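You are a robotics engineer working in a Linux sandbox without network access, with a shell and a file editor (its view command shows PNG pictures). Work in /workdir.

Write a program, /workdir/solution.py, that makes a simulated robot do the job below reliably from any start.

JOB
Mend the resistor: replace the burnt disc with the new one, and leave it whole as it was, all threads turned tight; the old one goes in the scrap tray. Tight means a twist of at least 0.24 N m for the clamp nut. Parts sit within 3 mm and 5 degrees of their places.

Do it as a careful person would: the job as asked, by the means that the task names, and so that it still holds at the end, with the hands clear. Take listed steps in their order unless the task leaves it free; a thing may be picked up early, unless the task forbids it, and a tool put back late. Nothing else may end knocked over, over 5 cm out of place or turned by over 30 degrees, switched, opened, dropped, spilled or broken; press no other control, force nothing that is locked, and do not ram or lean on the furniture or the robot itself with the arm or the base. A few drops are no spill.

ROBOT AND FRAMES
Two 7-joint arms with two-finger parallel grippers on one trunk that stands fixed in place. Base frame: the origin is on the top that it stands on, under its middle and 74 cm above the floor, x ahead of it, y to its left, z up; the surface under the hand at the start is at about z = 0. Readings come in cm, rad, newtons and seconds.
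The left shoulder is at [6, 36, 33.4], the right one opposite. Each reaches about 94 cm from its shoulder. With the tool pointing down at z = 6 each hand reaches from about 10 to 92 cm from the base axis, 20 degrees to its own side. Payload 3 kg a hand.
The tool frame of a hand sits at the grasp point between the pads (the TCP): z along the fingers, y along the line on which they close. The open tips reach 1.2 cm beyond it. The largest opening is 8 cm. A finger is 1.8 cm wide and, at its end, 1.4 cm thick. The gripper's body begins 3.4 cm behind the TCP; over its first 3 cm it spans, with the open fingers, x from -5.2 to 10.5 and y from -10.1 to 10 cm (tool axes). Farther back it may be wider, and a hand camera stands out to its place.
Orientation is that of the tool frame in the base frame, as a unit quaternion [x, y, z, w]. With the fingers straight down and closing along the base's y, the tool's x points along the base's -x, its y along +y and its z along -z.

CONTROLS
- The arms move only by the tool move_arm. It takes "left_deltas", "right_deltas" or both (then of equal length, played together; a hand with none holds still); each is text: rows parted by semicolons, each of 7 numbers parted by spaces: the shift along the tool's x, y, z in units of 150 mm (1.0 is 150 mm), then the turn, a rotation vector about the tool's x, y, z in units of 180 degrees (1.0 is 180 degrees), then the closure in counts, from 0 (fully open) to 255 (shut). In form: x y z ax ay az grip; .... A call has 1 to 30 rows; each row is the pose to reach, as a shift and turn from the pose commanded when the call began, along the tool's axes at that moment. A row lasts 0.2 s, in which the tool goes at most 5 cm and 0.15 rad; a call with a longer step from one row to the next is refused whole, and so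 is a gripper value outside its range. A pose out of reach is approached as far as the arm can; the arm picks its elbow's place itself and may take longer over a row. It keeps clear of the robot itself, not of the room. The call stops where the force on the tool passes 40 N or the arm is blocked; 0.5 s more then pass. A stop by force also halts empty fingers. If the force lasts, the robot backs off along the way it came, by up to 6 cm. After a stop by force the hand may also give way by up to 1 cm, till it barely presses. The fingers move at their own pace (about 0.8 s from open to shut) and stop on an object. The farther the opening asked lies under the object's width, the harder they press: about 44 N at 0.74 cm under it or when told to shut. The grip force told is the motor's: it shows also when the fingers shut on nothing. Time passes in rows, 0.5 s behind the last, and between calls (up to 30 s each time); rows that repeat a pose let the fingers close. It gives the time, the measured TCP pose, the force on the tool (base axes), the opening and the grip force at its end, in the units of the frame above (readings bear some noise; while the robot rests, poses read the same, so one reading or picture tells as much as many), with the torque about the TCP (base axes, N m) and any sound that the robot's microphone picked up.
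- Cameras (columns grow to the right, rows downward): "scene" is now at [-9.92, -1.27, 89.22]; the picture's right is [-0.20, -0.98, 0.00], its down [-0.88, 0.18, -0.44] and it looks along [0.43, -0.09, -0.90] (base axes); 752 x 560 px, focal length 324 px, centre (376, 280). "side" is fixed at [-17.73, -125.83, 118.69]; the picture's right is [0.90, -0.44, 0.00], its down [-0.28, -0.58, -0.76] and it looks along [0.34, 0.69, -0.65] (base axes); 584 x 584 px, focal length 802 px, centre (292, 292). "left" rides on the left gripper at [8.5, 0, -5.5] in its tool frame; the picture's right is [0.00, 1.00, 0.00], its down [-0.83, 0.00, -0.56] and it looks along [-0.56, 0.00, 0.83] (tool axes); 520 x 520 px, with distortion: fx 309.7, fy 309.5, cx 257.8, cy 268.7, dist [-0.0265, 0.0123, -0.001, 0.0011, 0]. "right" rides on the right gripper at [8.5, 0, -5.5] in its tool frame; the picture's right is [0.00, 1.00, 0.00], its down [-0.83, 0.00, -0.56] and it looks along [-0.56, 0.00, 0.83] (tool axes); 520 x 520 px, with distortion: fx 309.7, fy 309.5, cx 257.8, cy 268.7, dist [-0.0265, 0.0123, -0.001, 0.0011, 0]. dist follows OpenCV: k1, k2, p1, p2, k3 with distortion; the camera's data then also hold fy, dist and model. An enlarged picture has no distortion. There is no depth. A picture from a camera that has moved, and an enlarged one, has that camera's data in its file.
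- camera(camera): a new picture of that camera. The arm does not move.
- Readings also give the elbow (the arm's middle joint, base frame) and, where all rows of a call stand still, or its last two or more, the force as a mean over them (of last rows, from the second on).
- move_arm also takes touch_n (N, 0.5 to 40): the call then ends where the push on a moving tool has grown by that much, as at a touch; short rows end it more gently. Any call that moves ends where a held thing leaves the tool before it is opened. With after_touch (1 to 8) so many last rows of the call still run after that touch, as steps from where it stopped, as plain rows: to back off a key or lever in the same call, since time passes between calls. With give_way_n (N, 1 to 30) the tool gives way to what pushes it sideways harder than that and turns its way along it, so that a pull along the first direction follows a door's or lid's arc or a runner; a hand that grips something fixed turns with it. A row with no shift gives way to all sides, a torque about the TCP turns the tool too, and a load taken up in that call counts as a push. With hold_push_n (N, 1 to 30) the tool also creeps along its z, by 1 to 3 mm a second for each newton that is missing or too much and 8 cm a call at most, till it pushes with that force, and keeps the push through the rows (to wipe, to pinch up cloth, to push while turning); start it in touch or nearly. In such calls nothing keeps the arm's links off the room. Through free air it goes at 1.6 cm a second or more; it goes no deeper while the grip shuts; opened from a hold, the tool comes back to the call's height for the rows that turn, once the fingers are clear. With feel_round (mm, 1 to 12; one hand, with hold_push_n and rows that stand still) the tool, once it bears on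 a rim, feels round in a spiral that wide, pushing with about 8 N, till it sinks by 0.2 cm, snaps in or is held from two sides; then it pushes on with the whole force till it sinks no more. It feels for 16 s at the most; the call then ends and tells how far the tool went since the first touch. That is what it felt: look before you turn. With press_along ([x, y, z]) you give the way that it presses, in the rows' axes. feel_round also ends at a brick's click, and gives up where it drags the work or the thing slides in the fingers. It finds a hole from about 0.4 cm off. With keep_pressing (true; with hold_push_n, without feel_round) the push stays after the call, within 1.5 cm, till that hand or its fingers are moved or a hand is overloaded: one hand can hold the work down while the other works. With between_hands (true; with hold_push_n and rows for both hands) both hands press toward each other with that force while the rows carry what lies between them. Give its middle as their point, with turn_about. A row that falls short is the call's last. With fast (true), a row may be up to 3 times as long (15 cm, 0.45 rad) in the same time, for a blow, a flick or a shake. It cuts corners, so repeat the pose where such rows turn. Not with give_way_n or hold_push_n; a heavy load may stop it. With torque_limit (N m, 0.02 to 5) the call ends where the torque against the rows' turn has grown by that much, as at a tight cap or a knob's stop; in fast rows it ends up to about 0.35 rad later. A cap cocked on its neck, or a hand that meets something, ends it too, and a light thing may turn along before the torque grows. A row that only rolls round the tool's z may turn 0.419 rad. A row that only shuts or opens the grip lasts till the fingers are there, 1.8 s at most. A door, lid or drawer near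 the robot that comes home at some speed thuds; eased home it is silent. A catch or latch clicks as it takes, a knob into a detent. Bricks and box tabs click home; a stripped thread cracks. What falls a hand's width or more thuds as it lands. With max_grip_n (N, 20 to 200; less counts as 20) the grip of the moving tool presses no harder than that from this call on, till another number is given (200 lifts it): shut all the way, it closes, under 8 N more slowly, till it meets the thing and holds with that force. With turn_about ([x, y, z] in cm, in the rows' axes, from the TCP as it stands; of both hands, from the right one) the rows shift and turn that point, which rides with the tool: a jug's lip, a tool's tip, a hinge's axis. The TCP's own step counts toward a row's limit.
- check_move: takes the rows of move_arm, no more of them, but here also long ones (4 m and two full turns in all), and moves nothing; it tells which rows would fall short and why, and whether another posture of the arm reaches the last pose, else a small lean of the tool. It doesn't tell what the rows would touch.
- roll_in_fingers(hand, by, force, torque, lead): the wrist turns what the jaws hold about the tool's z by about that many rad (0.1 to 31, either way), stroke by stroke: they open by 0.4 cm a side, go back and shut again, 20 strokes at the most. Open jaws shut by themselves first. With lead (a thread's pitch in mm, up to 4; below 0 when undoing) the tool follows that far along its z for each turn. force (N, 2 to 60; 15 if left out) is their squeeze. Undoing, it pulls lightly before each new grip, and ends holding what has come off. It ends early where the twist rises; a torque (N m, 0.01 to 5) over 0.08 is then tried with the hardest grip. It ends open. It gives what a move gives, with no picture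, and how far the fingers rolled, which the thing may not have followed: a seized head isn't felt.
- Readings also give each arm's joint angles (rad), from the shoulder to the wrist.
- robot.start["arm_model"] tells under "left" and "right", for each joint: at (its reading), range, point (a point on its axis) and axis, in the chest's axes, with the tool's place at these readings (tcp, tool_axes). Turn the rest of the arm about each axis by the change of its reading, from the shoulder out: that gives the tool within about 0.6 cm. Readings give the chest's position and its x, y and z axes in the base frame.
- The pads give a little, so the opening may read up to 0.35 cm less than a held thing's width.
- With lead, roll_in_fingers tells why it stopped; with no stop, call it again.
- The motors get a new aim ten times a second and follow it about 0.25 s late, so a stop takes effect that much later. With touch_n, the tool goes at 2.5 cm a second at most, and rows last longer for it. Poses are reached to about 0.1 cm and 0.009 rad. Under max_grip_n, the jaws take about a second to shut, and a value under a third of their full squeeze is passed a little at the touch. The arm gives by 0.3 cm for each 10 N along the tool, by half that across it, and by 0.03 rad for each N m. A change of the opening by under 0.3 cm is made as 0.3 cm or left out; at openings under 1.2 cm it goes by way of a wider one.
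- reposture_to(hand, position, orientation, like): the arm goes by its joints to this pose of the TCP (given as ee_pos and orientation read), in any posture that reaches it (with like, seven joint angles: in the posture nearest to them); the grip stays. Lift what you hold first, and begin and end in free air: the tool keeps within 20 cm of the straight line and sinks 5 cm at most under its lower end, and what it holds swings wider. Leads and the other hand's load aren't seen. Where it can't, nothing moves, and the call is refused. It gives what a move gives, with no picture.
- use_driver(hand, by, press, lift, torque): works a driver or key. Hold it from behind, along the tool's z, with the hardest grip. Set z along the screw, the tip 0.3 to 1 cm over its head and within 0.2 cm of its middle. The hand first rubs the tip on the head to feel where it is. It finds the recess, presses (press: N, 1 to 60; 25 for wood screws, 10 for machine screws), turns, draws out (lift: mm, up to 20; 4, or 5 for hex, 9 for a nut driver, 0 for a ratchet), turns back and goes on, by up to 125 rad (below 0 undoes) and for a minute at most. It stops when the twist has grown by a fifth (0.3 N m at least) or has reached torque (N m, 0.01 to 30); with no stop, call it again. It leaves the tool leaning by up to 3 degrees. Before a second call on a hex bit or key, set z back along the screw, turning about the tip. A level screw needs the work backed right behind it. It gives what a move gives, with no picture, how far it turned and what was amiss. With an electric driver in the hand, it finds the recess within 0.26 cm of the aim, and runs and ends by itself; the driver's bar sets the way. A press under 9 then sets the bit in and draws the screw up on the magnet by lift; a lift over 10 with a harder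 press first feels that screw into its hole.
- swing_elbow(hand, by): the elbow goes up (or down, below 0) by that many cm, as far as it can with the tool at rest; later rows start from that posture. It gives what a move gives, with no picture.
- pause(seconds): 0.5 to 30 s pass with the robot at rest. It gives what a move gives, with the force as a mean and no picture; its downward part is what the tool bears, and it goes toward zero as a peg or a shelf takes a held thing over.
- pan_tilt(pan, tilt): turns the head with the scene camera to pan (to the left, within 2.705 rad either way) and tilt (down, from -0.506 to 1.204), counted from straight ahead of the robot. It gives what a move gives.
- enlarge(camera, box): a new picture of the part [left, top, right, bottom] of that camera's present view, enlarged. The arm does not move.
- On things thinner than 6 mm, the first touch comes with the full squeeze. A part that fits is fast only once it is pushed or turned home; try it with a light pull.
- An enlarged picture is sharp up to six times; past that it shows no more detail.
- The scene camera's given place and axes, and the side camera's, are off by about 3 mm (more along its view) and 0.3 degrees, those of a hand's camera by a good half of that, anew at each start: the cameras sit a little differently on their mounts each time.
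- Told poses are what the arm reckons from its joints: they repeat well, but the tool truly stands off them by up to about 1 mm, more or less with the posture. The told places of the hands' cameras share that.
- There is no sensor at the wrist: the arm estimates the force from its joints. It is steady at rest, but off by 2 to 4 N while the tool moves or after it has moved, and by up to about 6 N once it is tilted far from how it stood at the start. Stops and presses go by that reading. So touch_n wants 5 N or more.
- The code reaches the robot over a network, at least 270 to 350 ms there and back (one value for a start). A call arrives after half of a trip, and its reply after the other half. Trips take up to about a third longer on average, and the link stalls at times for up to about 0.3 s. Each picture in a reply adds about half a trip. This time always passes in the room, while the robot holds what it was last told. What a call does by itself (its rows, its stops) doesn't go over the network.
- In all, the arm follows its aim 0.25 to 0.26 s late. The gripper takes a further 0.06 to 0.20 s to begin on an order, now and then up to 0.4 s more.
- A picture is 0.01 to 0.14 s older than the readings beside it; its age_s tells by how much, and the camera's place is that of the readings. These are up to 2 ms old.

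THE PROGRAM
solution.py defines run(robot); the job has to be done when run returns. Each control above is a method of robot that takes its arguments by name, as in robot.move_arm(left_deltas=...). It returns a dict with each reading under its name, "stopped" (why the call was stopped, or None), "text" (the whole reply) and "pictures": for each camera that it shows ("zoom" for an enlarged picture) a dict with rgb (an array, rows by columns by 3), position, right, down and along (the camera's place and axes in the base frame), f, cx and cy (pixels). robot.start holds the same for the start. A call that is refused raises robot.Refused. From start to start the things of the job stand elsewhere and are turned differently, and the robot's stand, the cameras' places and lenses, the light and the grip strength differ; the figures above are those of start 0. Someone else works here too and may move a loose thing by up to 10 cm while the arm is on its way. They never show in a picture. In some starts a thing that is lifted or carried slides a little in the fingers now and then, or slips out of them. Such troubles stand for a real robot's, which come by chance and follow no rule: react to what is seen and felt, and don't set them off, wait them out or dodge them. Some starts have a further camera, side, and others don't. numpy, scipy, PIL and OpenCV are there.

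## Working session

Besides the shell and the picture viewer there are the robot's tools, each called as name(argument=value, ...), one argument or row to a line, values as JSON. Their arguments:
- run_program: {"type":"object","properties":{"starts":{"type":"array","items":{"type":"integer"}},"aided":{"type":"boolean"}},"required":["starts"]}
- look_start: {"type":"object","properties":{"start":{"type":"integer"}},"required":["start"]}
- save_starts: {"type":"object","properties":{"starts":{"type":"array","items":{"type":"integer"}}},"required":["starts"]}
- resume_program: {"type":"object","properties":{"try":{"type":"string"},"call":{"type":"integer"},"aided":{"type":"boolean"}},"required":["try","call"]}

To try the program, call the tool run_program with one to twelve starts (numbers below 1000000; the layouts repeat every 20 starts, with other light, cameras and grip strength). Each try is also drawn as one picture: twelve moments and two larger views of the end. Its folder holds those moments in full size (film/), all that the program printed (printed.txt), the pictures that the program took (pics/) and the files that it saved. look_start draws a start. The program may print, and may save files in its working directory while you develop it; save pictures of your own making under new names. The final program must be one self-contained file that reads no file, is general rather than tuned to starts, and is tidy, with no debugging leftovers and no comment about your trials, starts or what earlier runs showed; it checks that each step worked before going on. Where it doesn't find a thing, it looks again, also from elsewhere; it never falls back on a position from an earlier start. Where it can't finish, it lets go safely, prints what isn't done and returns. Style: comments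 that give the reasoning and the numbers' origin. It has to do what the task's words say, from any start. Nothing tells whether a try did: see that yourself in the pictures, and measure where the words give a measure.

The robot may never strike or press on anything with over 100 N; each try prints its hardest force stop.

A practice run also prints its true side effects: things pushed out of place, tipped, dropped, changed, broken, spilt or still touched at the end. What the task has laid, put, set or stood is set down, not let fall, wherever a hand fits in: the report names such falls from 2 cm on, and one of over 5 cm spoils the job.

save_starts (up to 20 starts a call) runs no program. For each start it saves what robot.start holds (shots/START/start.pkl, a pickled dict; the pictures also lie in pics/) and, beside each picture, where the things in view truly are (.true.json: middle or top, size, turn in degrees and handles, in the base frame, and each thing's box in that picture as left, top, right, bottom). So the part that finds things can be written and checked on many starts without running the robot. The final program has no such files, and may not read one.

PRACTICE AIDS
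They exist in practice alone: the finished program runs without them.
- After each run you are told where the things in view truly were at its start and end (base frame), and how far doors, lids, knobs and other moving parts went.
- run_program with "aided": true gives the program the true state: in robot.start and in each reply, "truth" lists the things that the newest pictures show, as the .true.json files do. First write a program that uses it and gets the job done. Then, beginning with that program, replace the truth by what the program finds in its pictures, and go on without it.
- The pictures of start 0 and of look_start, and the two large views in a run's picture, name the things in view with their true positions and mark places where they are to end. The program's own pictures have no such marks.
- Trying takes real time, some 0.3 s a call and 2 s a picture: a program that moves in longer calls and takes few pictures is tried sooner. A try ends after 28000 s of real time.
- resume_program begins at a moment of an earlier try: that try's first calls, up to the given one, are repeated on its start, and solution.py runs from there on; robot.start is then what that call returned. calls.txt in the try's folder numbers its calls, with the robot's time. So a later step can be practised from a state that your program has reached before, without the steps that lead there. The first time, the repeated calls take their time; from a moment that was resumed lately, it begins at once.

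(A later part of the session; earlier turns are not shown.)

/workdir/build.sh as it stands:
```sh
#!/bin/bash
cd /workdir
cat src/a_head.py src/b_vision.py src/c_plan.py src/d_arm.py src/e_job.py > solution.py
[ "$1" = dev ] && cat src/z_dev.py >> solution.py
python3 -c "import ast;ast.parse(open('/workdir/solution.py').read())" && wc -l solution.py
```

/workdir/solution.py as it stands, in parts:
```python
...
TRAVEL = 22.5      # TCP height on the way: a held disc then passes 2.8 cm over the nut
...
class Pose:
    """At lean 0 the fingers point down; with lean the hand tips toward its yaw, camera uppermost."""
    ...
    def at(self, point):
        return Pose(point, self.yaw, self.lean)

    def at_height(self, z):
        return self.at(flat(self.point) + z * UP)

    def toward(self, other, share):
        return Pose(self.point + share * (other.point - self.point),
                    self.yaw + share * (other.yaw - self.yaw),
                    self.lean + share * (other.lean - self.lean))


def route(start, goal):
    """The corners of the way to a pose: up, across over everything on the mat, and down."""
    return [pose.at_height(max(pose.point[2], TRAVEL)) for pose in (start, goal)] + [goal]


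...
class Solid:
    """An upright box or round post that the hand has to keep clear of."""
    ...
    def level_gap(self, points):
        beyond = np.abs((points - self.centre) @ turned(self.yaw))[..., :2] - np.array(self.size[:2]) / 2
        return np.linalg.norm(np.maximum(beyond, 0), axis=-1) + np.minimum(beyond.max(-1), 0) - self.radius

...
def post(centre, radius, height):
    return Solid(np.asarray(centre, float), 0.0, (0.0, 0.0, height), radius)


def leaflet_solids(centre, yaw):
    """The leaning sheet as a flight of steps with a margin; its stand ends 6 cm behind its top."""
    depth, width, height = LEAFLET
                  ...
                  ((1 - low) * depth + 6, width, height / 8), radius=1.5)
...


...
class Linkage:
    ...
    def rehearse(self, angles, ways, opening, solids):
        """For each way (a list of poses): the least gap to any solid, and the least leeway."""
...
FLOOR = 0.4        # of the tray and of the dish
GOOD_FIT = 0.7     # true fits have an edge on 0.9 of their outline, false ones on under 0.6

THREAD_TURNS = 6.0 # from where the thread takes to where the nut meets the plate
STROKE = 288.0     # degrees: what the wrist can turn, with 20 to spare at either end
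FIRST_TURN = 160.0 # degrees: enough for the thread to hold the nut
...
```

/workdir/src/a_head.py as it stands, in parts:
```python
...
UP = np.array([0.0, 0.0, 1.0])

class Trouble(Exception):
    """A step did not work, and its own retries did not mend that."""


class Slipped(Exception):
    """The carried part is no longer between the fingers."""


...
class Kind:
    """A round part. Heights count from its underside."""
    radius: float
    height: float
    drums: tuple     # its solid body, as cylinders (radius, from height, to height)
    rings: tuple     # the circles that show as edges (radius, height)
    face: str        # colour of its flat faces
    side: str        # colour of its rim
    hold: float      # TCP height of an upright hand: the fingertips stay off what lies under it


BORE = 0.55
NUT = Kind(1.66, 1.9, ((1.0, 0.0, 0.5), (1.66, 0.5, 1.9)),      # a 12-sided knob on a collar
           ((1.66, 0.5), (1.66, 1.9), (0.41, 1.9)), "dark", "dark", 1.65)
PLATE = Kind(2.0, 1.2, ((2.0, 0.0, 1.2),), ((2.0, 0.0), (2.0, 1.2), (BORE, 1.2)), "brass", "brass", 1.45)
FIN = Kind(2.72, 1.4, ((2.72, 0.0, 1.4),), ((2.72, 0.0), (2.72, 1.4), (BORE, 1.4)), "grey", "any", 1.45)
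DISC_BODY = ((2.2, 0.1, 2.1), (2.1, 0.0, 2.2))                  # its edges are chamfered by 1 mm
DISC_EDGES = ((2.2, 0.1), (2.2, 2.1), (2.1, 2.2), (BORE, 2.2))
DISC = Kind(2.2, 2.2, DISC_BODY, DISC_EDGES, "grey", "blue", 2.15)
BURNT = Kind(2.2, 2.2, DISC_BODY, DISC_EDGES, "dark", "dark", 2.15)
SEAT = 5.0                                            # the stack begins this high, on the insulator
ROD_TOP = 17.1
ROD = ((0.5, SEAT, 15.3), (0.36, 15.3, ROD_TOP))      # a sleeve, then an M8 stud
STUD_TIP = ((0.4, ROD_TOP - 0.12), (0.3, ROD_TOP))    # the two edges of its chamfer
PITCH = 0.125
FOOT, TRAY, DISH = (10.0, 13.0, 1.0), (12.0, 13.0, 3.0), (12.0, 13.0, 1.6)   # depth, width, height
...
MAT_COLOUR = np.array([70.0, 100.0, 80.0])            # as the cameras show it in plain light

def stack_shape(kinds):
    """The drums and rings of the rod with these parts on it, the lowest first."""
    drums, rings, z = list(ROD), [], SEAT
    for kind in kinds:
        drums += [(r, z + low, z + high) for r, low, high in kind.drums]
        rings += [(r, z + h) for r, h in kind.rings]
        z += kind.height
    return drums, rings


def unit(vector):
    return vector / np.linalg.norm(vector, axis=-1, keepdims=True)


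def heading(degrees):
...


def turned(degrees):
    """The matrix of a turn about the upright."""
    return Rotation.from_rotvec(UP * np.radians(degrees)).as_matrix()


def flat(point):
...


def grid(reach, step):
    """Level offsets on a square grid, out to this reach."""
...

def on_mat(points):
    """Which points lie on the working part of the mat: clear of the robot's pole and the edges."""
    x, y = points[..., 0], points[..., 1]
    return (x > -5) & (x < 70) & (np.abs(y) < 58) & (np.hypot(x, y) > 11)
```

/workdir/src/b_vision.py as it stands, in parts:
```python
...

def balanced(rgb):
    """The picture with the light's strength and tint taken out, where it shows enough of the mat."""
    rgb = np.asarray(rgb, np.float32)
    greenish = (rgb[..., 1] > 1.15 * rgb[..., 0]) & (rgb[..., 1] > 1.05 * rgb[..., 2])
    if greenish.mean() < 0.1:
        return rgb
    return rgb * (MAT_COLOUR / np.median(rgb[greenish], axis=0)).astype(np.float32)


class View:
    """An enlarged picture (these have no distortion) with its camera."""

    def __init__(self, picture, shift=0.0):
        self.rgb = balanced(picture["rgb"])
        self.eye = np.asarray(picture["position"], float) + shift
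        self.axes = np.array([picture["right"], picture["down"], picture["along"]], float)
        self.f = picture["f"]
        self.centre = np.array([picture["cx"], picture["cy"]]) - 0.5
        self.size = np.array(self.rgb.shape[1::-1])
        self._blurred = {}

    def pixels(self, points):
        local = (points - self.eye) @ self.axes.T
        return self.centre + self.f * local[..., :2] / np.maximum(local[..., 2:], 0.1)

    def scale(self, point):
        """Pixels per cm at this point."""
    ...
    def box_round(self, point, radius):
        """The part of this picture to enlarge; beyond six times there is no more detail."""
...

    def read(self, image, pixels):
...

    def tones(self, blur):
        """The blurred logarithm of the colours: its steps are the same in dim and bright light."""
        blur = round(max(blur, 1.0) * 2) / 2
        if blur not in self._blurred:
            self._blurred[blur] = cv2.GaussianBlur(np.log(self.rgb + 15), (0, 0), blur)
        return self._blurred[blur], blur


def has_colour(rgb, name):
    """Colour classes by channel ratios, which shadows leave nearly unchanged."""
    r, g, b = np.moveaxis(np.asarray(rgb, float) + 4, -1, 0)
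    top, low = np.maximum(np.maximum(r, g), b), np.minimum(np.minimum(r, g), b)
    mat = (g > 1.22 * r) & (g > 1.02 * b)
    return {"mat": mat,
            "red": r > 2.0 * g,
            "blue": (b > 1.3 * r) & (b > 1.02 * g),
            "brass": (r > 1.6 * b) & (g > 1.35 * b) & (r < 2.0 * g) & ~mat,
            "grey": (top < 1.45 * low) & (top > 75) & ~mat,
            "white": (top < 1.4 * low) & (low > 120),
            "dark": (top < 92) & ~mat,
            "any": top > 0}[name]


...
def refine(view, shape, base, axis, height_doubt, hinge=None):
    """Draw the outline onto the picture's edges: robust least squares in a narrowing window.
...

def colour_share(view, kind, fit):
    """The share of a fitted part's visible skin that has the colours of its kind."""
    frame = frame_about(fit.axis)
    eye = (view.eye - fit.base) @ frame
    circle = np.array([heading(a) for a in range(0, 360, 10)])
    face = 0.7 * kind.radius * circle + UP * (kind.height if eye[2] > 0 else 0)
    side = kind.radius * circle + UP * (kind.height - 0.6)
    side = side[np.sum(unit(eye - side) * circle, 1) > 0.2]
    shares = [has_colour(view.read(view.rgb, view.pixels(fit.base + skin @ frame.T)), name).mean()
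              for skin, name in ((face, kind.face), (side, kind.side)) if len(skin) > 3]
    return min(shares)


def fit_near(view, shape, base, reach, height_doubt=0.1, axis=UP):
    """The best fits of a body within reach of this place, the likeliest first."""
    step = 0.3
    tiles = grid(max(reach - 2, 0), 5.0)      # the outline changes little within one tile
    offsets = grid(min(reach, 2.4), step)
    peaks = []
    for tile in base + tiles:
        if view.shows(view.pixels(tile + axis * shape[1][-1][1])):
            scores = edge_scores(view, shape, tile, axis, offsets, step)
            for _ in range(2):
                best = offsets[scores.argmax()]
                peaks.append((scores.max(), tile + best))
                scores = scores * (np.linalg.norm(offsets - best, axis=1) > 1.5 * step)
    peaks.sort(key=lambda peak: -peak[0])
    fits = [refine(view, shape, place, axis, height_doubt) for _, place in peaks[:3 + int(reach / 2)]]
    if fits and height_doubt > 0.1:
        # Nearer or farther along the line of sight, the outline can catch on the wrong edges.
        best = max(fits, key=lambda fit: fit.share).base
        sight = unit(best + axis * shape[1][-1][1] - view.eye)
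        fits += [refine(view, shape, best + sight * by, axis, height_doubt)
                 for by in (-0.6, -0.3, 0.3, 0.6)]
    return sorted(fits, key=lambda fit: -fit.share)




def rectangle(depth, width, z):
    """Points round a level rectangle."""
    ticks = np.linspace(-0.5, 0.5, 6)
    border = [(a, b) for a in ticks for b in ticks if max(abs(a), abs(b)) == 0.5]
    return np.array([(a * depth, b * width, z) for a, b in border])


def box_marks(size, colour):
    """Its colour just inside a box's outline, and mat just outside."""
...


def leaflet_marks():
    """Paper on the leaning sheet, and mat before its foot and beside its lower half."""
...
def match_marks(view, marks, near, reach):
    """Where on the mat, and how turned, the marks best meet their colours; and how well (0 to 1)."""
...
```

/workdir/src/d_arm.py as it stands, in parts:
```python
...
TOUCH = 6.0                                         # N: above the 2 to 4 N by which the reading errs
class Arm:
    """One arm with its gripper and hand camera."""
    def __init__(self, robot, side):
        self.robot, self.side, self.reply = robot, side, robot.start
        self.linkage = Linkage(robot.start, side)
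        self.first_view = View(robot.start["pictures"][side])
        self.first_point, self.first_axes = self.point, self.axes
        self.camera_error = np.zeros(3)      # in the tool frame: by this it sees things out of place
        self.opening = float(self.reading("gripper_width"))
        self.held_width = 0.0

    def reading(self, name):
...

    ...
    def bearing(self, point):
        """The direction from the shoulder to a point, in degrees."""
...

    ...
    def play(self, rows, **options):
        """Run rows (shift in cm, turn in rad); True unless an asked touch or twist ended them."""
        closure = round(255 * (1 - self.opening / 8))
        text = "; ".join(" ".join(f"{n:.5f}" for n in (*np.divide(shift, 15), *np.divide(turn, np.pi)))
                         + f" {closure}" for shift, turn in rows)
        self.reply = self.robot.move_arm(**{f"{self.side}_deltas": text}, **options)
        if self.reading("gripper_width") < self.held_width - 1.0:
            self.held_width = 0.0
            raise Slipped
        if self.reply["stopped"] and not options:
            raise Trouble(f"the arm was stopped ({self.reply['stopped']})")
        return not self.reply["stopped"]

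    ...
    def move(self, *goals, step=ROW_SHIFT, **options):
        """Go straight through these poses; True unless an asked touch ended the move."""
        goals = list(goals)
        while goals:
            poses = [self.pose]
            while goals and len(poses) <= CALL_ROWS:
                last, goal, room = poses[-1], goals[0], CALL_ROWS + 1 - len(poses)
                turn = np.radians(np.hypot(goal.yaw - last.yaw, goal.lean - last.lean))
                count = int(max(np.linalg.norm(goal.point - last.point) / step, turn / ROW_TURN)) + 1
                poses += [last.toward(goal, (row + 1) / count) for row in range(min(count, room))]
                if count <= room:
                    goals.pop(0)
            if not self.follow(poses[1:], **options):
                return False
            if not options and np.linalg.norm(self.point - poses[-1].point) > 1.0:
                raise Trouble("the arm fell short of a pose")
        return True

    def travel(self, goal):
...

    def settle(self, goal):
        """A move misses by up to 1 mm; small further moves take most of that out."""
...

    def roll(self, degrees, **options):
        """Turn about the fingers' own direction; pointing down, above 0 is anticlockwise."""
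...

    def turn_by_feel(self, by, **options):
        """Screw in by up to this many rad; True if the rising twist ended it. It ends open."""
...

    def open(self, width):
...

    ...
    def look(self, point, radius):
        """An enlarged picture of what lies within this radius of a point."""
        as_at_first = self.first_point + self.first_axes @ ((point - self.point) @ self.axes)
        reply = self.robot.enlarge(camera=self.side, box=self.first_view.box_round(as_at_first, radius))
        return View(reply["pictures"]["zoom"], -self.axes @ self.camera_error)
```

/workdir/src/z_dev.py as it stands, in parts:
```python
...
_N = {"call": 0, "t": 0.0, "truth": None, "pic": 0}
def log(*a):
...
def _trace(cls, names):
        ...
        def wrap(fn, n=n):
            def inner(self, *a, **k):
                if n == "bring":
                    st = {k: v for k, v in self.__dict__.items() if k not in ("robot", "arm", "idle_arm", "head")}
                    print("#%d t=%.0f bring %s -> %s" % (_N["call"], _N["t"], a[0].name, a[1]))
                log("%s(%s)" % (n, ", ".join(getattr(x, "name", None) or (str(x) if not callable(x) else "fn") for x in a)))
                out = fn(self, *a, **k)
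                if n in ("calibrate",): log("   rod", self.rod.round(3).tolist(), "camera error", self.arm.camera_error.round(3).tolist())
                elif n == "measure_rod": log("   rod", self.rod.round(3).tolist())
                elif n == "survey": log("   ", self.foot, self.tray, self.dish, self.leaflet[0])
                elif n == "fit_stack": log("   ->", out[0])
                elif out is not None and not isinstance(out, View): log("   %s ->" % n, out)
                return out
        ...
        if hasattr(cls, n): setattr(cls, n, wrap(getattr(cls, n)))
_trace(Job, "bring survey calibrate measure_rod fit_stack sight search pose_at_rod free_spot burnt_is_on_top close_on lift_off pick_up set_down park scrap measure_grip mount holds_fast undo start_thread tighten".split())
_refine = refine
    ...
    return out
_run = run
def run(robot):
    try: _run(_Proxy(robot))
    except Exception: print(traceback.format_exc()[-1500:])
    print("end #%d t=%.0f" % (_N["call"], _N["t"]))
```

View /tmp/m.png

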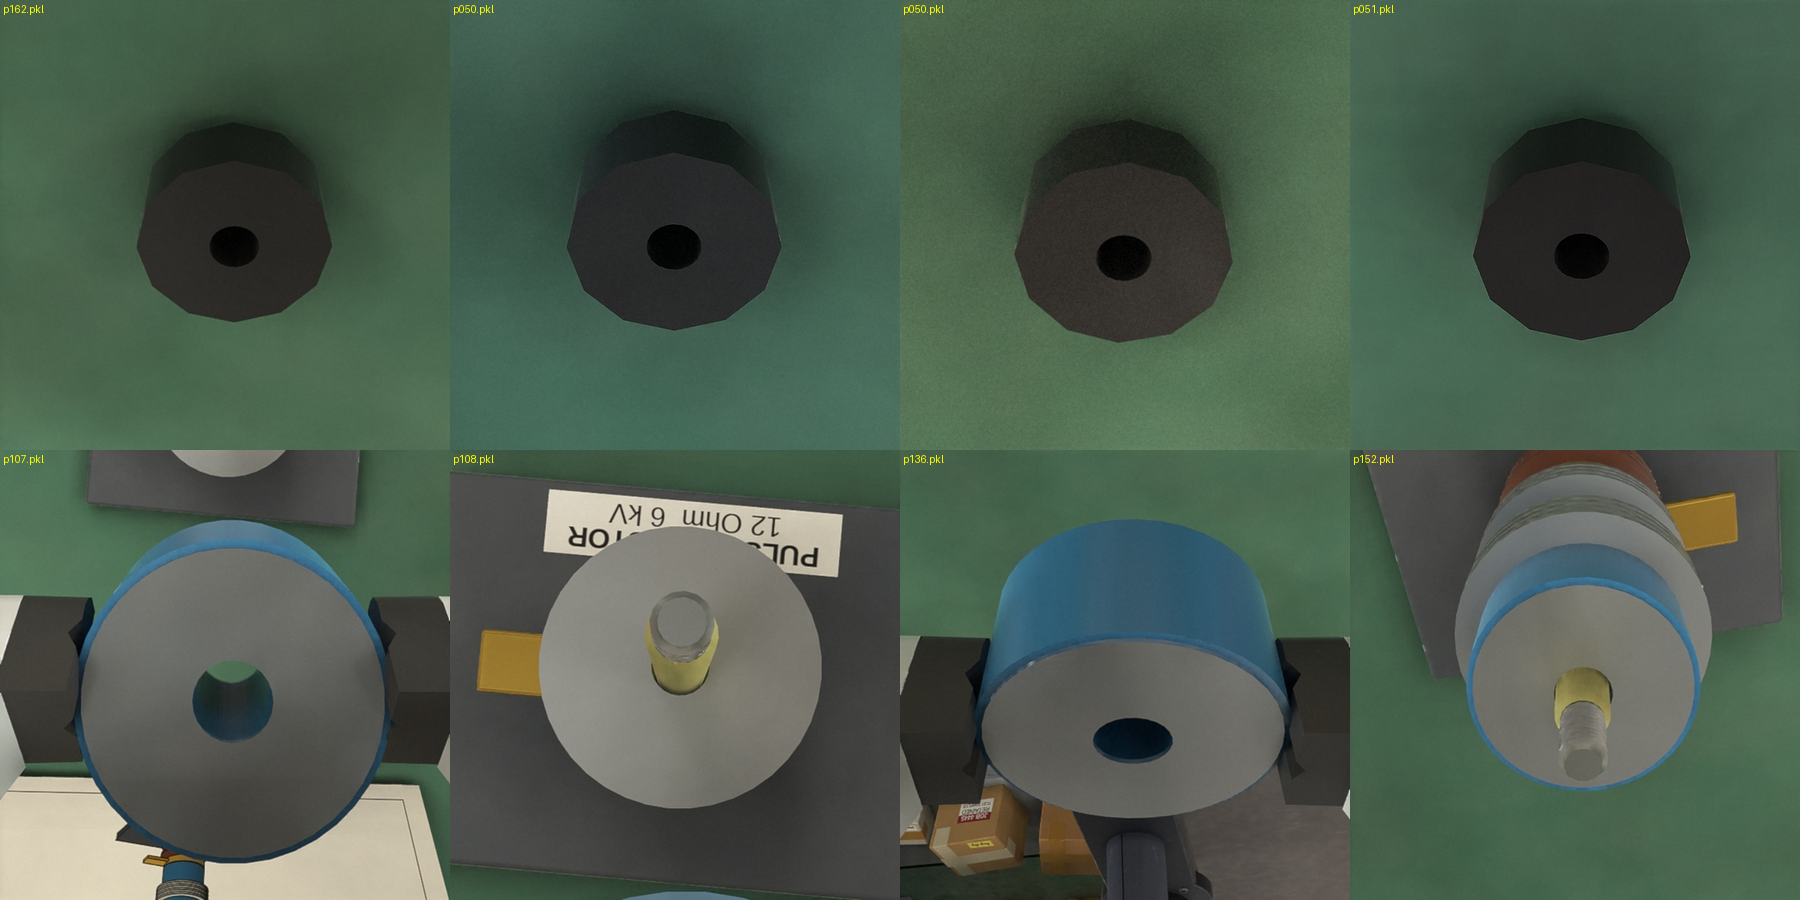

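```bash
cd /workdir && python3 - <<'EOF'
def sub(path, old, new, count=1):
    s=open(path).read()
    assert old in s, (path, old)
    open(path,'w').write(s.replace(old,new,count))
a='src/a_head.py'
sub(a, '''class Trouble(Exception):
    """A step did not work, and its own retries did not mend that."""


class Slipped(Exception):
    """The carried part is no longer between the fingers."""
''', '''class Setback(Exception):
    """A step did not work; it is tried again after a new look at everything."""


class Trouble(Exception):
    """The job cannot go on."""
''')
sub(a, '''    face: str        # colour of its flat faces
    side: str        # colour of its rim
''', '''    colour: str      # of its flat faces; the rims mirror the mat
''')
s=open(a).read()
s=s.replace('"dark", "dark",','"dark",').replace('"brass", "brass",','"brass",').replace('"grey", "any",','"grey",').replace('"grey", "blue",','"grey",')
s=s.replace("\n\n\n\n\ndef on_mat","\n\n\ndef on_mat")
open(a,'w').write(s)
b='src/b_vision.py'
sub(b, '''def balanced(rgb):
    """The picture with the light's strength and tint taken out, where it shows enough of the mat."""
    rgb = np.asarray(rgb, np.float32)
    greenish = (rgb[..., 1] > 1.15 * rgb[..., 0]) & (rgb[..., 1] > 1.05 * rgb[..., 2])
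    if greenish.mean() < 0.1:
        return rgb
    return rgb * (MAT_COLOUR / np.median(rgb[greenish], axis=0)).astype(np.float32)


class View:
    """An enlarged picture (these have no distortion) with its camera."""

    def __init__(self, picture, shift=0.0):
        self.rgb = balanced(picture["rgb"])
''', '''class View:
    """An enlarged picture (these have no distortion) with its camera."""

    def __init__(self, picture, shift=0.0, gain=1.0):
        # The mat tells the light's strength and tint; where little of it shows, the given gain holds.
        rgb = np.asarray(picture["rgb"], float)
        greenish = (rgb[..., 1] > 1.15 * rgb[..., 0]) & (rgb[..., 1] > 1.05 * rgb[..., 2])
        self.gain = MAT_COLOUR / np.median(rgb[greenish], axis=0) if greenish.mean() > 0.15 else gain
        self.rgb = (rgb * self.gain).astype(np.float32)
''')
sub(b, '''    def tones(self, blur):''', '''    def share_of(self, colour, points):
        return has_colour(self.read(self.rgb, self.pixels(points)), colour).mean()

    def tones(self, blur):''')
sub(b, '''            "blue": (b > 1.3 * r) & (b > 1.02 * g),
''', '')
sub(b, '''            "dark": (top < 92) & ~mat,
            "any": top > 0}[name]''', '''            "dark": (top < 92) & ~mat}[name]''')
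s=open(b).read()
i=s.index("def colour_share"); j=s.index("def fit_near")
s=s[:i]+s[j:]
s=s.replace("\n\n\n\n\ndef rectangle",'''


def face_of(kind, base):
    """Points on the upper face of a part."""
    return base + UP * kind.height + circle(0.7 * kind.radius)


def fits_of(view, kind, near, reach, height_doubt):
    """Where parts of this kind lie within reach of this place, the likeliest first."""
    return [fit.base for fit in fit_near(view, kind.shape, near, reach, height_doubt)
            if fit.share > GOOD_FIT and view.share_of(kind.colour, face_of(kind, fit.base)) > 0.5]


def rectangle''')
s=s.replace('''class View:''','''GOOD_FIT = 0.7     # true fits have an edge on 0.9 of their outline, false ones on under 0.6


class View:''')
open(b,'w').write(s)
sub(a, '''    hold: float      # TCP height of an upright hand: the fingertips stay off what lies under it
''', '''    hold: float      # TCP height of an upright hand: the fingertips stay off what lies under it

    @property
    def shape(self):
        return self.drums, self.rings
''')
sub(a, '''def turned(degrees):''', '''def circle(radius):
    return radius * np.array([heading(degrees) for degrees in range(0, 360, 10)])


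def turned(degrees):''')
s=open(a).read()
i=s.index("def stack_shape"); j=s.index("def unit")
s=s[:i]+s[j:]
open(a,'w').write(s)

d='src/d_arm.py'
sub(d, '''        if self.reading("gripper_width") < self.held_width - 1.0:
            self.held_width = 0.0
            raise Slipped
        if self.reply["stopped"] and not options:
            raise Trouble(f"the arm was stopped ({self.reply['stopped']})")
''', '''        if self.reading("gripper_width") < self.held_width - 0.8:
            self.held_width = 0.0
            raise Setback("the part slipped out of the fingers")
        if self.reply["stopped"] and not options:
            raise Setback(f"the arm was stopped ({self.reply['stopped']})")
''')
sub(d, 'raise Trouble("the arm fell short of a pose")', 'raise Setback("the arm fell short of a pose")')
sub(d, '''        return View(reply["pictures"]["zoom"], -self.axes @ self.camera_error)''', '''        view = View(reply["pictures"]["zoom"], -self.axes @ self.camera_error, self.camera_gain)
        self.camera_gain = view.gain
        return view''')
sub(d, '''        self.opening = float(self.reading("gripper_width"))
''', '''        self.camera_gain = self.first_view.gain
        self.opening = float(self.reading("gripper_width"))
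''')
EOF
cat > src/e_job.py <<'EOF'


# ----------------------------------------------------------------------------------------------
# The job
# ----------------------------------------------------------------------------------------------

HOME = np.array([36.0, 54.0, 44.0])   # of the left hand, the right one opposite: off the head's view
MIDDLE = np.array([35.0, 0.0, 0.0])   # of the mat
PALM = 3.4          # from the TCP back to the gripper's body
LEAN = 37.0         # low on the rod the palm would hit its tip; leaning, it passes 5 mm behind it
TRAY_LEAN = 30.0    # steeper, so that the hand's ridge stays 1 cm over the tray's rim
FLOOR = 0.4         # of the tray and of the dish
PLAY = 1.4          # the open fingers stand this much wider than the part
TRIES = 8           # of each step

THREAD = 6 * PITCH  # the nut's way from where the thread takes to where it meets the plate
STROKE = 288.0      # degrees: what the wrist can turn, with 20 to spare at either end
FIRST_TURN = 160.0  # degrees: enough for the thread to hold the nut
BY_FEEL = 110.0     # degrees: more than the count of the turns can be out by
TWIST = 0.40        # N m: well over the 0.24 asked, and under the 0.5 that turns the loose foot along


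@dataclass(eq=False)
class Part:
    name: str
    kind: Kind
    where: str = "rod"           # or "mat" (the dish counts as that), "hand", "tray" or "lost"
    base: np.ndarray = None      # middle of its underside where it lies on the mat, or was lost
    raised: float = 0.0          # the nut, over its seat on the rod
    lean: float = 0.0            # of the hand that holds it level
    bad_yaws: tuple = ()         # from where the hand failed to get it

    @property
    def width(self):
        return 2 * self.kind.radius

    def hold(self, lean):
        """The TCP's place from its underside. A leaning finger's corner hangs 1.5 cm under the TCP."""
        return UP * (max(self.kind.height - 0.3, 1.65) if lean else self.kind.hold)

    def lean_at(self, seat):
        """The lean that the hand needs to hold it at this height on the rod."""
        return 0.0 if seat + self.kind.hold + PALM > ROD_TOP + 0.5 else LEAN


def stand_off(pose):
    """From this far back the hand camera sees past a held part to what lies under it."""
    return (7.0 if pose.lean else 2.0) * heading(pose.yaw)


class Job:
    def __init__(self, robot):
        self.robot = robot
        self.arm, self.idle_arm = Arm(robot, "right"), Arm(robot, "left")
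        self.head = View(robot.start["pictures"]["scene"])
        self.stack = [Part(name, kind) for name, kind in (      # the order that the leaflet shows
            ("lowest disc", DISC), ("lower fin", FIN), ("middle disc", DISC), ("upper fin", FIN),
            ("top disc", DISC), ("pressure plate", PLATE), ("clamp nut", NUT))]
        self.nut, self.new_disc = self.stack[-1], Part("new disc", DISC, "mat")
        self.parts = self.stack + [self.new_disc]
        self.rod = self.foot = self.tray = self.dish = self.leaflet = None

    def mend(self):
        self.idle_arm.travel(Pose(HOME, 0.0))
        self.survey()
        self.persist(self.calibrate)
        taken_off = []
        while not self.persist(self.burnt_is_on_top):
            taken_off.append(self.stack[-1])
            self.persist(self.bring, self.stack[-1], "mat")
        self.persist(self.bring, self.stack[-1], "tray")
        for part in [self.new_disc] + taken_off[::-1]:
            self.persist(self.bring, part, "rod")
        self.persist(self.tighten)
        self.go_home()

    def persist(self, step, *arguments):
        """Do a step. After a setback, see anew where everything stands, and go on from there."""
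        for tried in range(TRIES):
            try:
                if tried:
                    self.free_the_hand()
                    self.survey()
                return step(*arguments)
            except Setback as setback:
                print(f"Setback: {setback}.")
        raise Trouble(f"a step failed {TRIES} times")

    def bring(self, part, goal):
        """Get a part to the mat, the tray or the rod, from wherever it is."""
        if part.where == "lost":
            self.search(part)
        if part.where == "rod" != goal:
            self.lift_off(part)
        elif part.where == "mat" != goal:
            self.pick_up(part, part.lean_at(self.top) if goal == "rod" else LEAN)
        if part.where == "hand":
            {"mat": self.park, "tray": self.scrap, "rod": self.mount}[goal](part)
        if part.where != goal:
            raise Setback(f"the {part.name} is not yet on the {goal}")

    @property
    def held(self):
        return next((part for part in self.parts if part.where == "hand"), None)

    def free_the_hand(self):
        """Keep a part that is safely in the hand; else open, so as not to drag the resistor along."""
        part, point = self.held, self.arm.point
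        at_rod = np.linalg.norm(flat(point) - self.rod) < 1.5 and point[2] < ROD_TOP + 1.3
        if part and (at_rod or not self.arm.held_width):
            part.where, part.base = "lost", flat(point)
        if not self.held:
            self.arm.open(max(self.arm.opening, 2 * FIN.radius + PLAY))

    def go_home(self):
        self.arm.travel(Pose(HOME * [1, -1, 1], 0.0, self.held.lean if self.held else 0.0))

    # ---- Knowing where things are ----

    def overviews(self, near, radius):
        """Pictures of this part of the mat: from the head, then from the hand in three places."""
        self.go_home()
        reply = self.robot.enlarge(camera="scene", box=self.head.box_round(near, radius))
        yield View(reply["pictures"]["zoom"], gain=self.head.gain)
        for y in (-25.0, 0.0, 22.0):
            self.arm.travel(Pose(np.array([38.0, y, 40.0]), 0.0, LEAN))      # the camera looks down
            yield self.arm.look(near, radius)

    def survey(self):
        """Find the resistor, the tray, the dish and the leaflet."""
        wanted = {"resistor": box_marks(FOOT, "dark"), "tray": box_marks(TRAY, "red"),
                  "dish": box_marks(DISH, "white"), "leaflet": leaflet_marks()}
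        found = {}
        for view in self.overviews(MIDDLE, 48.0):
            for name in list(wanted):
                *place, score = match_marks(view, wanted[name], MIDDLE, 55.0)
                if score > 0.35:
                    found[name] = place
                    del wanted[name]
            if not wanted:
                break
        else:
            raise Trouble(f"the {' and the '.join(wanted)} could not be found")
        self.foot = Solid(*found["resistor"], FOOT)
        self.tray = Solid(*found["tray"], TRAY, hollow=True)
        self.dish = Solid(*found["dish"], DISH, hollow=True)
        self.leaflet = leaflet_solids(*found["leaflet"])
        # What the hand camera has measured is kept, unless it is off by more than a survey can be.
        if self.rod is None or np.linalg.norm(self.rod - self.foot.centre) > 1.8:
            self.rod = self.foot.centre
        if self.new_disc.base is None:
            self.new_disc.base = self.dish.centre + FLOOR * UP

    def floor_under(self, point):
        if self.foot.level_gap(point) < 0:
            return FOOT[2]
        return FLOOR if min(self.dish.level_gap(point), self.tray.level_gap(point)) < 0 else 0.0

    def solids(self, but=None):
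        """All that the hand could knock against, except the part that it is after; the stack first."""
        robot = [post((0, 0, 0), 8, 90), post((6, 36, 0), 10, 45), post((6, -36, 0), 10, 45),
                 post(HOME - 2 * UP, 13, 40)]
        lying = [post(part.base, part.kind.radius, part.kind.height) for part in self.parts
                 if part.where == "mat" and part is not but]
        return [post(self.rod, 3.5, 17.5), self.foot, self.tray, self.dish, *self.leaflet, *robot, *lying]

    @property
    def top(self):
        """The height at which the next part will lie on the rod."""
        return SEAT + sum(part.kind.height for part in self.stack)

    def fit_stack(self, height_doubt=0.05):
        """Look at the stack: where it stands, if it is as it ought to be now; and the picture."""
        drums, rings, z = list(ROD), [], SEAT
        for part in self.stack:
            z += part.raised
            drums += [(r, z + low, z + high) for r, low, high in part.kind.drums]
            rings += [(r, z + height) for r, height in part.kind.rings]
            z += part.kind.height
        view = self.arm.look(self.rod + UP * (z - 1), 5.0)
        fits = fit_near(view, (drums, rings), self.rod, 2.0, height_doubt)
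        if not fits or fits[0].share < GOOD_FIT:
            raise Setback("the stack is not where or as it should be")
        return fits[0].base, view

    def measure_rod(self):
        """Measure where the rod stands now: its foot is loose, and slides under small forces."""
        base, view = self.fit_stack()
        # The rings have 0.5 mm of play, so the stud's own tip tells best where the rod is.
        tip = refine(view, (ROD, STUD_TIP), flat(base), UP, 0.01)
        trusted = tip.share > GOOD_FIT and np.linalg.norm(flat(tip.base - base)) < 0.1
        self.rod = flat(tip.base if trusted and self.nut.where != "rod" else base)
        return view

    def calibrate(self):
        """See the stack from opposite sides: the camera's error cancels in the mean of the two."""
        seen = []
        for turn in (90, 180, 0):
            self.arm.travel(Pose(self.rod + UP * TRAVEL, self.stroke_yaw + turn))
            seen.append((self.fit_stack(height_doubt=0.3)[0], self.arm.axes))
            self.rod = flat(seen[-1][0])
        self.rod = flat(seen[1][0] + seen[2][0]) / 2
        errors = np.array([(base - self.rod) @ axes for base, axes in seen])
        if np.ptp(errors[:, :2], axis=0).max() > 0.2:
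            raise Setback("the resistor moved while it was measured")
        self.arm.camera_error = errors.mean(axis=0)

    def locate(self, part):
        """See from close by where the part lies, near its noted place."""
        near = flat(part.base) + UP * self.floor_under(part.base)
        view = self.arm.look(near + UP * part.kind.height / 2, part.kind.radius + 2.5)
        bases = fits_of(view, part.kind, near, 2.0, height_doubt=0.3)
        if not bases:
            part.where = "lost"
            raise Setback(f"the {part.name} is not where it was")
        part.base = bases[0] if abs(bases[0][2] - near[2]) > 0.25 else flat(bases[0]) + near[2] * UP
        on_red = view.share_of("red", part.base + circle(part.kind.radius + 0.6)) > 0.4
        part.where = "tray" if part.kind is BURNT and on_red else "mat"

    def search(self, part):
        """Find a part that slipped away or was moved: on the rod, near its last place, anywhere."""
        if np.linalg.norm(flat(part.base) - self.rod) < 3.0 and self.fell_on_rod(part):
            return
        others = [other.base for other in self.parts if other.where in ("mat", "tray")]
        for near, reach in ((flat(part.base), 13.0), (MIDDLE, 45.0)):
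            for view in self.overviews(near, reach + 3):
                for base in fits_of(view, part.kind, near, reach, height_doubt=0.3):
                    if on_mat(base) and all(np.linalg.norm(flat(base - b)) > 2.0 for b in others):
                        part.where, part.base = "mat", base
                        return
        raise Trouble(f"the {part.name} could not be found")

    def fell_on_rod(self, part):
        """Look whether the part lies in its place on the rod, and note it if so."""
        raised = THREAD if part is self.nut else 0.0
        seat = self.rod + UP * (self.top + raised)
        self.arm.travel(self.pose_at_rod(part, self.top).at_height(TRAVEL))
        bases = fits_of(self.arm.look(seat, 5.0), part.kind, seat, 1.0, height_doubt=0.3)
        if bases and abs(bases[0][2] - seat[2]) < 0.4:
            part.where, part.raised = "rod", raised
            self.stack.append(part)
        return part.where == "rod"

    # ---- Choosing poses ----

    def approach(self, part, base, lean, at_rod=False):
        """The best pose that holds the part at this place, and its merit (below 0: none will do)."""
        start = self.arm.pose
        poses, ways = [], []
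        for yaw in self.stroke_yaw + np.arange(-15, 315, 15):
            pose = Pose(base + part.hold(lean), yaw, lean)
            above = pose.at(pose.point + 7 * UP)
            back = above.at(above.point + stand_off(pose)) if self.held else above
            first, second, _ = route(start, back)
            poses.append(pose)
            ways.append([first.toward(second, k / 8) for k in range(1, 9)]
                        + [second.toward(back, 0.5), back, above, above.toward(pose, 0.5), pose])
        gap, leeway = self.arm.linkage.rehearse(self.arm.reading("joint angles"), ways,
                                                part.width + PLAY, self.solids(but=part)[at_rod:])
        # Room beyond 1 cm and 0.5 rad is worth nothing more; then the shortest turn decides.
        merit = np.minimum(np.minimum(gap, (leeway - 0.08) / 0.42), 1)
        cost = [abs(pose.yaw - start.yaw) / 1000 + 0.4 * sum(abs(pose.yaw - bad) < 20 for bad in part.bad_yaws)
                for pose in poses]
        best = np.argmax(np.where(merit > 0, merit - cost, merit - 10))
        return poses[best], merit[best]

    def pose_at_rod(self, part, seat):
        pose, merit = self.approach(part, self.rod + UP * seat, part.lean_at(seat), at_rod=True)
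        if merit < 0:
            raise Trouble("the hand cannot get at the rod")
        return pose

    def free_spot(self, part):
        """A pose that sets the held part on bare mat near the resistor, with room all round."""
        spots = self.rod + grid(36.0, 3.0)
        room = np.min([solid.level_gap(spots) for solid in self.solids()], axis=0)
        spots = spots[on_mat(spots) & (room > part.kind.radius + 3.5)]
        best = None, 0.0
        for spot in sorted(spots, key=lambda spot: np.linalg.norm(spot - self.rod))[:80]:
            best = max(best, self.approach(part, spot, part.lean), key=lambda choice: choice[1])
            if best[1] > 0.8:
                break
        if best[0] is None:
            raise Trouble(f"there is no room for the {part.name}")
        return best[0]

    # ---- Taking ----

    def hover_over_top(self, yaw=None):
        """Bring the open hand over the stack's top part; gives the pose that grips it, and a picture."""
        part = self.stack[-1]
        pose = self.pose_at_rod(part, self.top - part.kind.height + part.raised)
        pose = Pose(pose.point, pose.yaw if yaw is None else yaw, pose.lean)
        self.arm.opening = part.width + PLAY
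        self.arm.travel(pose.at_height(TRAVEL))
        view = self.measure_rod()
        return pose.at(self.rod + UP * pose.point[2]), view

    def burnt_is_on_top(self):
        if not self.stack:
            raise Trouble("no disc is burnt")
        part = self.stack[-1]
        if part.kind is DISC:
            _, view = self.hover_over_top()
            face = face_of(DISC, self.rod + UP * (self.top - DISC.height))
            if view.share_of(BURNT.colour, face) > view.share_of(DISC.colour, face):
                part.name, part.kind = "burnt disc", BURNT
        return part.kind is BURNT

    def close_on(self, part, pose):
        """Come straight down round a part, by feel, and grip it."""
        self.arm.move(pose.at_height(self.arm.point[2]))
        self.arm.move(pose, touch_n=TOUCH)
        if self.arm.point[2] - pose.point[2] > 0.3 or not self.arm.grip(part.width):
            part.bad_yaws += (pose.yaw,)
            raise Setback(f"the fingers did not get round the {part.name}")
        part.lean, part.bad_yaws = pose.lean, ()

    def lift_off(self, part):
        """Take the top part off the rod."""
        if part is self.nut:
            self.undo()
        else:
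            self.close_on(part, self.hover_over_top()[0])
        self.stack.pop()
        part.where = "hand"
        # Slowly and by feel, so that a ring that jams does not lift the resistor with it.
        clear = self.arm.pose.at_height(ROD_TOP + 0.5 + part.hold(part.lean)[2])
        if not any(self.arm.move(clear, touch_n=TOUCH + 2) for _ in range(4)):
            raise Setback(f"the {part.name} sticks on the rod")

    def pick_up(self, part, lean):
        """Take a part from where it lies, with this lean if there is room for it. Look first."""
        pose, merit = self.approach(part, part.base, lean)
        if merit < 0:
            pose, merit = self.approach(part, part.base, LEAN - lean)
        if merit < 0:
            raise Trouble(f"the hand cannot get at the {part.name}")
        self.arm.opening = part.width + PLAY
        self.arm.travel(pose.at(pose.point + 7 * UP))
        self.locate(part)
        if part.where == "mat":
            self.close_on(part, pose.at(part.base + part.hold(pose.lean)))
            part.where = "hand"

    # ---- Putting ----

    def set_down(self, part, pose):
        """Lower the part till it touches, let go, and see that it lies there."""
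        self.arm.move(pose.at(pose.point + 7 * UP), pose.at(pose.point + 3.5 * UP))
        self.arm.move(pose.at(pose.point + 0.8 * UP), touch_n=TOUCH)
        self.arm.move(pose.at(pose.point - 0.8 * UP), step=0.3, touch_n=TOUCH)
        self.arm.open(part.width + PLAY)
        part.where, part.base = "lost", flat(pose.point)
        self.arm.move(pose.at(pose.point + 7 * UP))
        self.locate(part)

    def park(self, part):
        pose = self.free_spot(part)
        self.arm.travel(pose.at(pose.point + 7 * UP + stand_off(pose)))
        spot, reach = flat(pose.point), part.kind.radius + 1.5
        if self.arm.look(spot, reach + 1).share_of("mat", spot + grid(reach, 0.5)) < 0.85:
            raise Setback(f"something lies where the {part.name} was to go")
        self.set_down(part, pose)

    def scrap(self, part):
        """Lay the burnt disc in the tray; tipped by the steeper hand, its edge hangs 3 mm lower."""
        lean = min(part.lean, TRAY_LEAN)
        pose, merit = self.approach(part, self.tray.centre + UP * (FLOOR + 0.3), lean)
        if merit < 0:
            raise Trouble("the hand cannot get at the tray")
        self.arm.travel(pose.at(pose.point + 12 * UP + 1.3 * stand_off(pose)))
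        view = self.arm.look(self.tray.centre, 14.0)
        centre, yaw, score = match_marks(view, box_marks(TRAY, "red"), self.tray.centre, 4.0)
        shift = centre - self.tray.centre
        if score < 0.5 or np.linalg.norm(shift) > 2.5:
            raise Setback("the tray is not where it was")
        self.tray.centre, self.tray.yaw = centre, yaw
        self.set_down(part, pose.at(pose.point + shift))

    def measure_grip(self, part):
        """The held part's underside in the tool frame and the lean that makes it level.

        None if it has slid so far in the fingers that it had better be gripped anew.
        """
        pose, axes = self.arm.pose, self.arm.axes
        base = pose.point - part.hold(part.lean)
        view = self.arm.look(base + UP * part.kind.height / 2, part.kind.radius + 1.3)
        level = fit_near(view, part.kind.shape, base, 0.6, height_doubt=0.3)[0]
        tipped = refine(view, part.kind.shape, level.base, UP, 0.3, hinge=axes[:, 1])
        fit = tipped if tipped.share > level.share + 0.05 else level
        tilt = np.degrees(np.arcsin(fit.axis @ heading(pose.yaw)))
        if fit.share < GOOD_FIT or abs(tilt) > 4 or np.linalg.norm(fit.base - base) > 0.4:
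            return None
        return (fit.base - pose.point) @ axes, pose.lean - tilt

    def mount(self, part):
        """Put the held part on the rod. One camera measures both, so its errors cancel."""
        if part.lean != part.lean_at(self.top):
            return self.park(part)
        pose = self.pose_at_rod(part, self.top)
        if part is self.nut:
            pose = Pose(pose.point, self.stroke_yaw + STROKE)
        self.arm.travel(pose.at(self.rod + UP * TRAVEL + stand_off(pose)))
        self.measure_rod()
        grip = self.measure_grip(part)
        if grip is None:
            return self.park(part)

        def with_underside_at(height, turn=0.0):
            level = Pose(self.rod, pose.yaw + turn, grip[1])
            return level.at(self.rod + UP * height - level.axes @ grip[0])

        self.arm.move(with_underside_at(ROD_TOP + 2.5))
        self.arm.settle(with_underside_at(ROD_TOP + 0.4))
        if part is self.nut:
            seated = self.start_thread(with_underside_at)
        else:
            self.arm.move(with_underside_at(self.top - 0.03), touch_n=TOUCH + 2)
            seated = self.arm.point[2] - with_underside_at(self.top).point[2] < 0.25
        if not seated:
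            self.arm.move(self.arm.pose.at_height(TRAVEL), touch_n=2 * TOUCH)
            raise Setback(f"the {part.name} did not go on the rod")
        self.arm.open(part.width + PLAY)
        self.stack.append(part)
        part.where = "rod"
        if part is not self.nut:
            self.arm.move(self.arm.pose.at_height(TRAVEL))
            self.measure_rod()

    # ---- The nut ----

    @property
    def stroke_yaw(self):
        """Where an undoing stroke begins, so that it lies midway in the wrist's range."""
        return self.arm.bearing(self.rod) - 106

    def round_nut(self, yaw):
        """Open the fingers and turn them back to this yaw, at the nut's present height."""
        self.arm.opening, self.arm.held_width = self.nut.width + 0.9, 0.0
        self.arm.roll(yaw - self.arm.pose.yaw)
        self.arm.move(Pose(self.rod + UP * (self.top - NUT.height + self.nut.raised + NUT.hold), yaw))

    def grip_nut(self):
        if not self.arm.grip(self.nut.width):
            raise Setback("the fingers did not find the nut")

    def holds_fast(self):
        """Try the nut with a light pull; the resistor weighs more than that."""
        pose = self.arm.pose
        return not self.arm.move(pose.at(pose.point + 0.6 * UP), step=0.1, touch_n=TOUCH + 1)

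    def undo(self):
        """Unscrew the nut stroke by stroke, and end holding it."""
        nut = self.nut
        self.close_on(nut, self.hover_over_top(self.stroke_yaw)[0])
        for _ in range(12):
            if not nut.raised:
                # Pressing down keeps the loose foot from turning along while the nut is tight.
                self.arm.roll(45.0, hold_push_n=12)
            self.arm.roll(self.stroke_yaw + STROKE - self.arm.pose.yaw)
            nut.raised = min(nut.raised + PITCH * STROKE / 360, THREAD)
            if nut.raised == THREAD and not self.holds_fast():
                return
            self.round_nut(self.stroke_yaw)
            self.grip_nut()
        raise Setback("the nut does not come off")

    def start_thread(self, with_underside_at):
        """Set the nut on the stud and give it a first turn; True if the thread then holds it."""
        taking = self.top + THREAD
        self.arm.move(with_underside_at(taking - 0.4), step=0.2, touch_n=TOUCH)
        if self.arm.point[2] - with_underside_at(taking).point[2] > 0.25:
            return False
        # About the rod's axis, not the hand's: the nut may sit a little off the middle.
        self.arm.move(*[with_underside_at(taking, turn) for turn in np.linspace(0, -FIRST_TURN, 23)[1:]],
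                      hold_push_n=5)
        self.nut.raised = THREAD - PITCH * FIRST_TURN / 360
        return self.holds_fast()

    def tighten(self):
        """Quick strokes bring the nut near the plate; the last part is turned by feel."""
        nut, start = self.nut, self.stroke_yaw + STROKE
        if self.arm.point[2] > TRAVEL - 1:
            self.close_on(nut, self.hover_over_top(start)[0])
        self.round_nut(start)
        free = True
        while free and (left := 360 * nut.raised / PITCH - BY_FEEL) > 60:
            self.grip_nut()
            free = self.arm.roll(-min(STROKE, left), torque_limit=0.45)
            nut.raised -= PITCH * (start - self.arm.pose.yaw) / 360
            self.round_nut(start)
        for _ in range(7):
            met = self.arm.turn_by_feel(2 * np.pi)
            nut.raised = 0.0 if met else max(nut.raised - PITCH, 0.0)
            if met:
                break
            self.round_nut(start)
        # Only so far that a foot that does turn along stays within 30 degrees.
        if not self.arm.turn_by_feel(0.75, torque=TWIST):
            raise Setback("the nut did not come tight")
        self.arm.open(nut.width + PLAY)
        self.arm.move(self.arm.pose.at_height(TRAVEL))
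        self.measure_rod()

    # ---- Giving up ----

    def let_go(self):
        """Set down what is in the hand, where that can be done, and take the hand away."""
        try:
            self.free_the_hand()
            if self.held:
                self.park(self.held)
            self.go_home()
        except (Setback, Trouble, self.robot.Refused) as why:
            print(f"The hand could not be cleared: {why}.")

    def left_to_do(self):
        return ([f"the {part.name} is not in the tray" for part in self.parts
                 if part.kind is BURNT and part.where != "tray"]
                + [f"the {part.name} is not on the rod" for part in self.parts
                   if part.kind is not BURNT and part.where != "rod"])


def run(robot):
    job = Job(robot)
    try:
        job.mend()
        print("The resistor is mended, and the burnt disc is in the scrap tray.")
    except (Setback, Trouble, robot.Refused) as why:
        job.let_go()
        print(f"Stopped: {why}. Not done: {'; '.join(job.left_to_do() or ['the nut may not be tight'])}.")
EOF
python3 - <<'EOF'
s=open('/workdir/src/z_dev.py').read()
s=s.replace('''                elif n == "fit_stack": log("   ->", out[0])''','''                elif n in ("locate", "search"): log("   ->", a[0].where, a[0].base)
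                elif n in ("fit_stack", "hover_over_top"): pass''')
s=s.replace('''"bring survey calibrate measure_rod fit_stack sight search pose_at_rod''','''"bring survey calibrate measure_rod locate search fell_on_rod free_the_hand pose_at_rod''')
s=s.replace('''                    st = {k: v for k, v in self.__dict__.items() if k not in ("robot", "arm", "idle_arm", "head")}
                    print("#%d t=%.0f bring %s -> %s" % (_N["call"], _N["t"], a[0].name, a[1]))
''','''                    log("#%d t=%.0f" % (_N["call"], _N["t"]))
''')
s=s.replace('''_run = run
''','''_print = print
def print(*a, **k):
    if "file" in k: return _print(*a, **k)
    _print("#%d t=%.0f" % (_N["call"], _N["t"]), *a); log("PRINT", *a)
_run = run
''').replace('''    print("end #%d t=%.0f" % (_N["call"], _N["t"]))''','''    print("end")''')
open('/workdir/src/z_dev.py','w').write(s)
EOF
cd /workdir && ./build.sh dev && python3 -m pyflakes solution.py 2>/dev/null | head; python3 -c "import solution"; cat tp.py | head -50
```

```text
1236 solution.py
import pickle,json,time,sys,numpy as np
exec(open('src/a_head.py').read()+open('src/b_vision.py').read()+open('src/c_plan.py').read())
np.set_printoptions(precision=2,suppress=True,linewidth=220)
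def layout(i):
    d=pickle.load(open(f'shots/{i}/start.pkl','rb'))
    T={t['name']:t for t in json.load(open(f'shots/{i}/pics/000_scene.true.json'))['things']}
    S=flat(T['clamp nut']['centre']); D=flat(T['new disc']['centre']); L=T['leaflet']
    sol=[post(S,2.8,17.5),Solid(S,0,FOOT),Solid(S+[2,-29,0],0,TRAY,hollow=True),Solid(D,T['new disc']['yaw'],DISH,hollow=True),*leaflet_solids(flat(L['centre'])-2.9*heading(L['yaw']+90),L['yaw']+90),
         post((0,0,0),8,90),post((6,36,0),10,45),post((6,-36,0),10,45),post((38,50,38),13,40)]
    return d,S,D,sol
if __name__=='__main__':
  yaws=np.arange(-60,286,15)
  for i in range(20):
    d,S,D,sol=layout(i); K=Linkage(d,'right')
    st=Pose(S+UP*TRAVEL,90,50); q=np.array([d['right_joint angles']]); p0=Pose(np.array(d['right_ee_pos']),0,0)
    for s in np.linspace(0,1,10): p=p0.toward(st,s); q,m=K.reach(q,p.point[None],p.axes[None])
    print(i,'S',S[:2],'D',D[:2],q[0])
    for n,P,lean,op in (('dish',D+UP*2.3,50,6.4),('tray',S+[2,-29,2.7],40,5.4)):
        t=time.time(); ways=[]
        for y in yaws:
            g=Pose(P,y,lean); a,b,c=route(st,g)
            ways.append([a.toward(b,s) for s in np.linspace(1/8,1,8)]+[b.toward(c,s) for s in (0.5,0.75,1)])
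        gap,lee=K.rehearse(q[0],ways,op,sol[1:] if 0 else sol)
        print('   ',n,' '.join('%d:%.1f/%.2f'%(y,g,l) for y,g,l in zip(yaws,gap,lee) if g>0.3 and l>0.1),'%.1fs'%(time.time()-t))
```

```bash
cd /workdir && sed -i 's/bases = fits_of(view, part.kind, near, 2.0, height_doubt=0.3)/bases = fits_of(view, part.kind, near, 2.4, height_doubt=0.3)/' src/e_job.py && ./build.sh dev && nproc
```

```text
1236 solution.py
2
```

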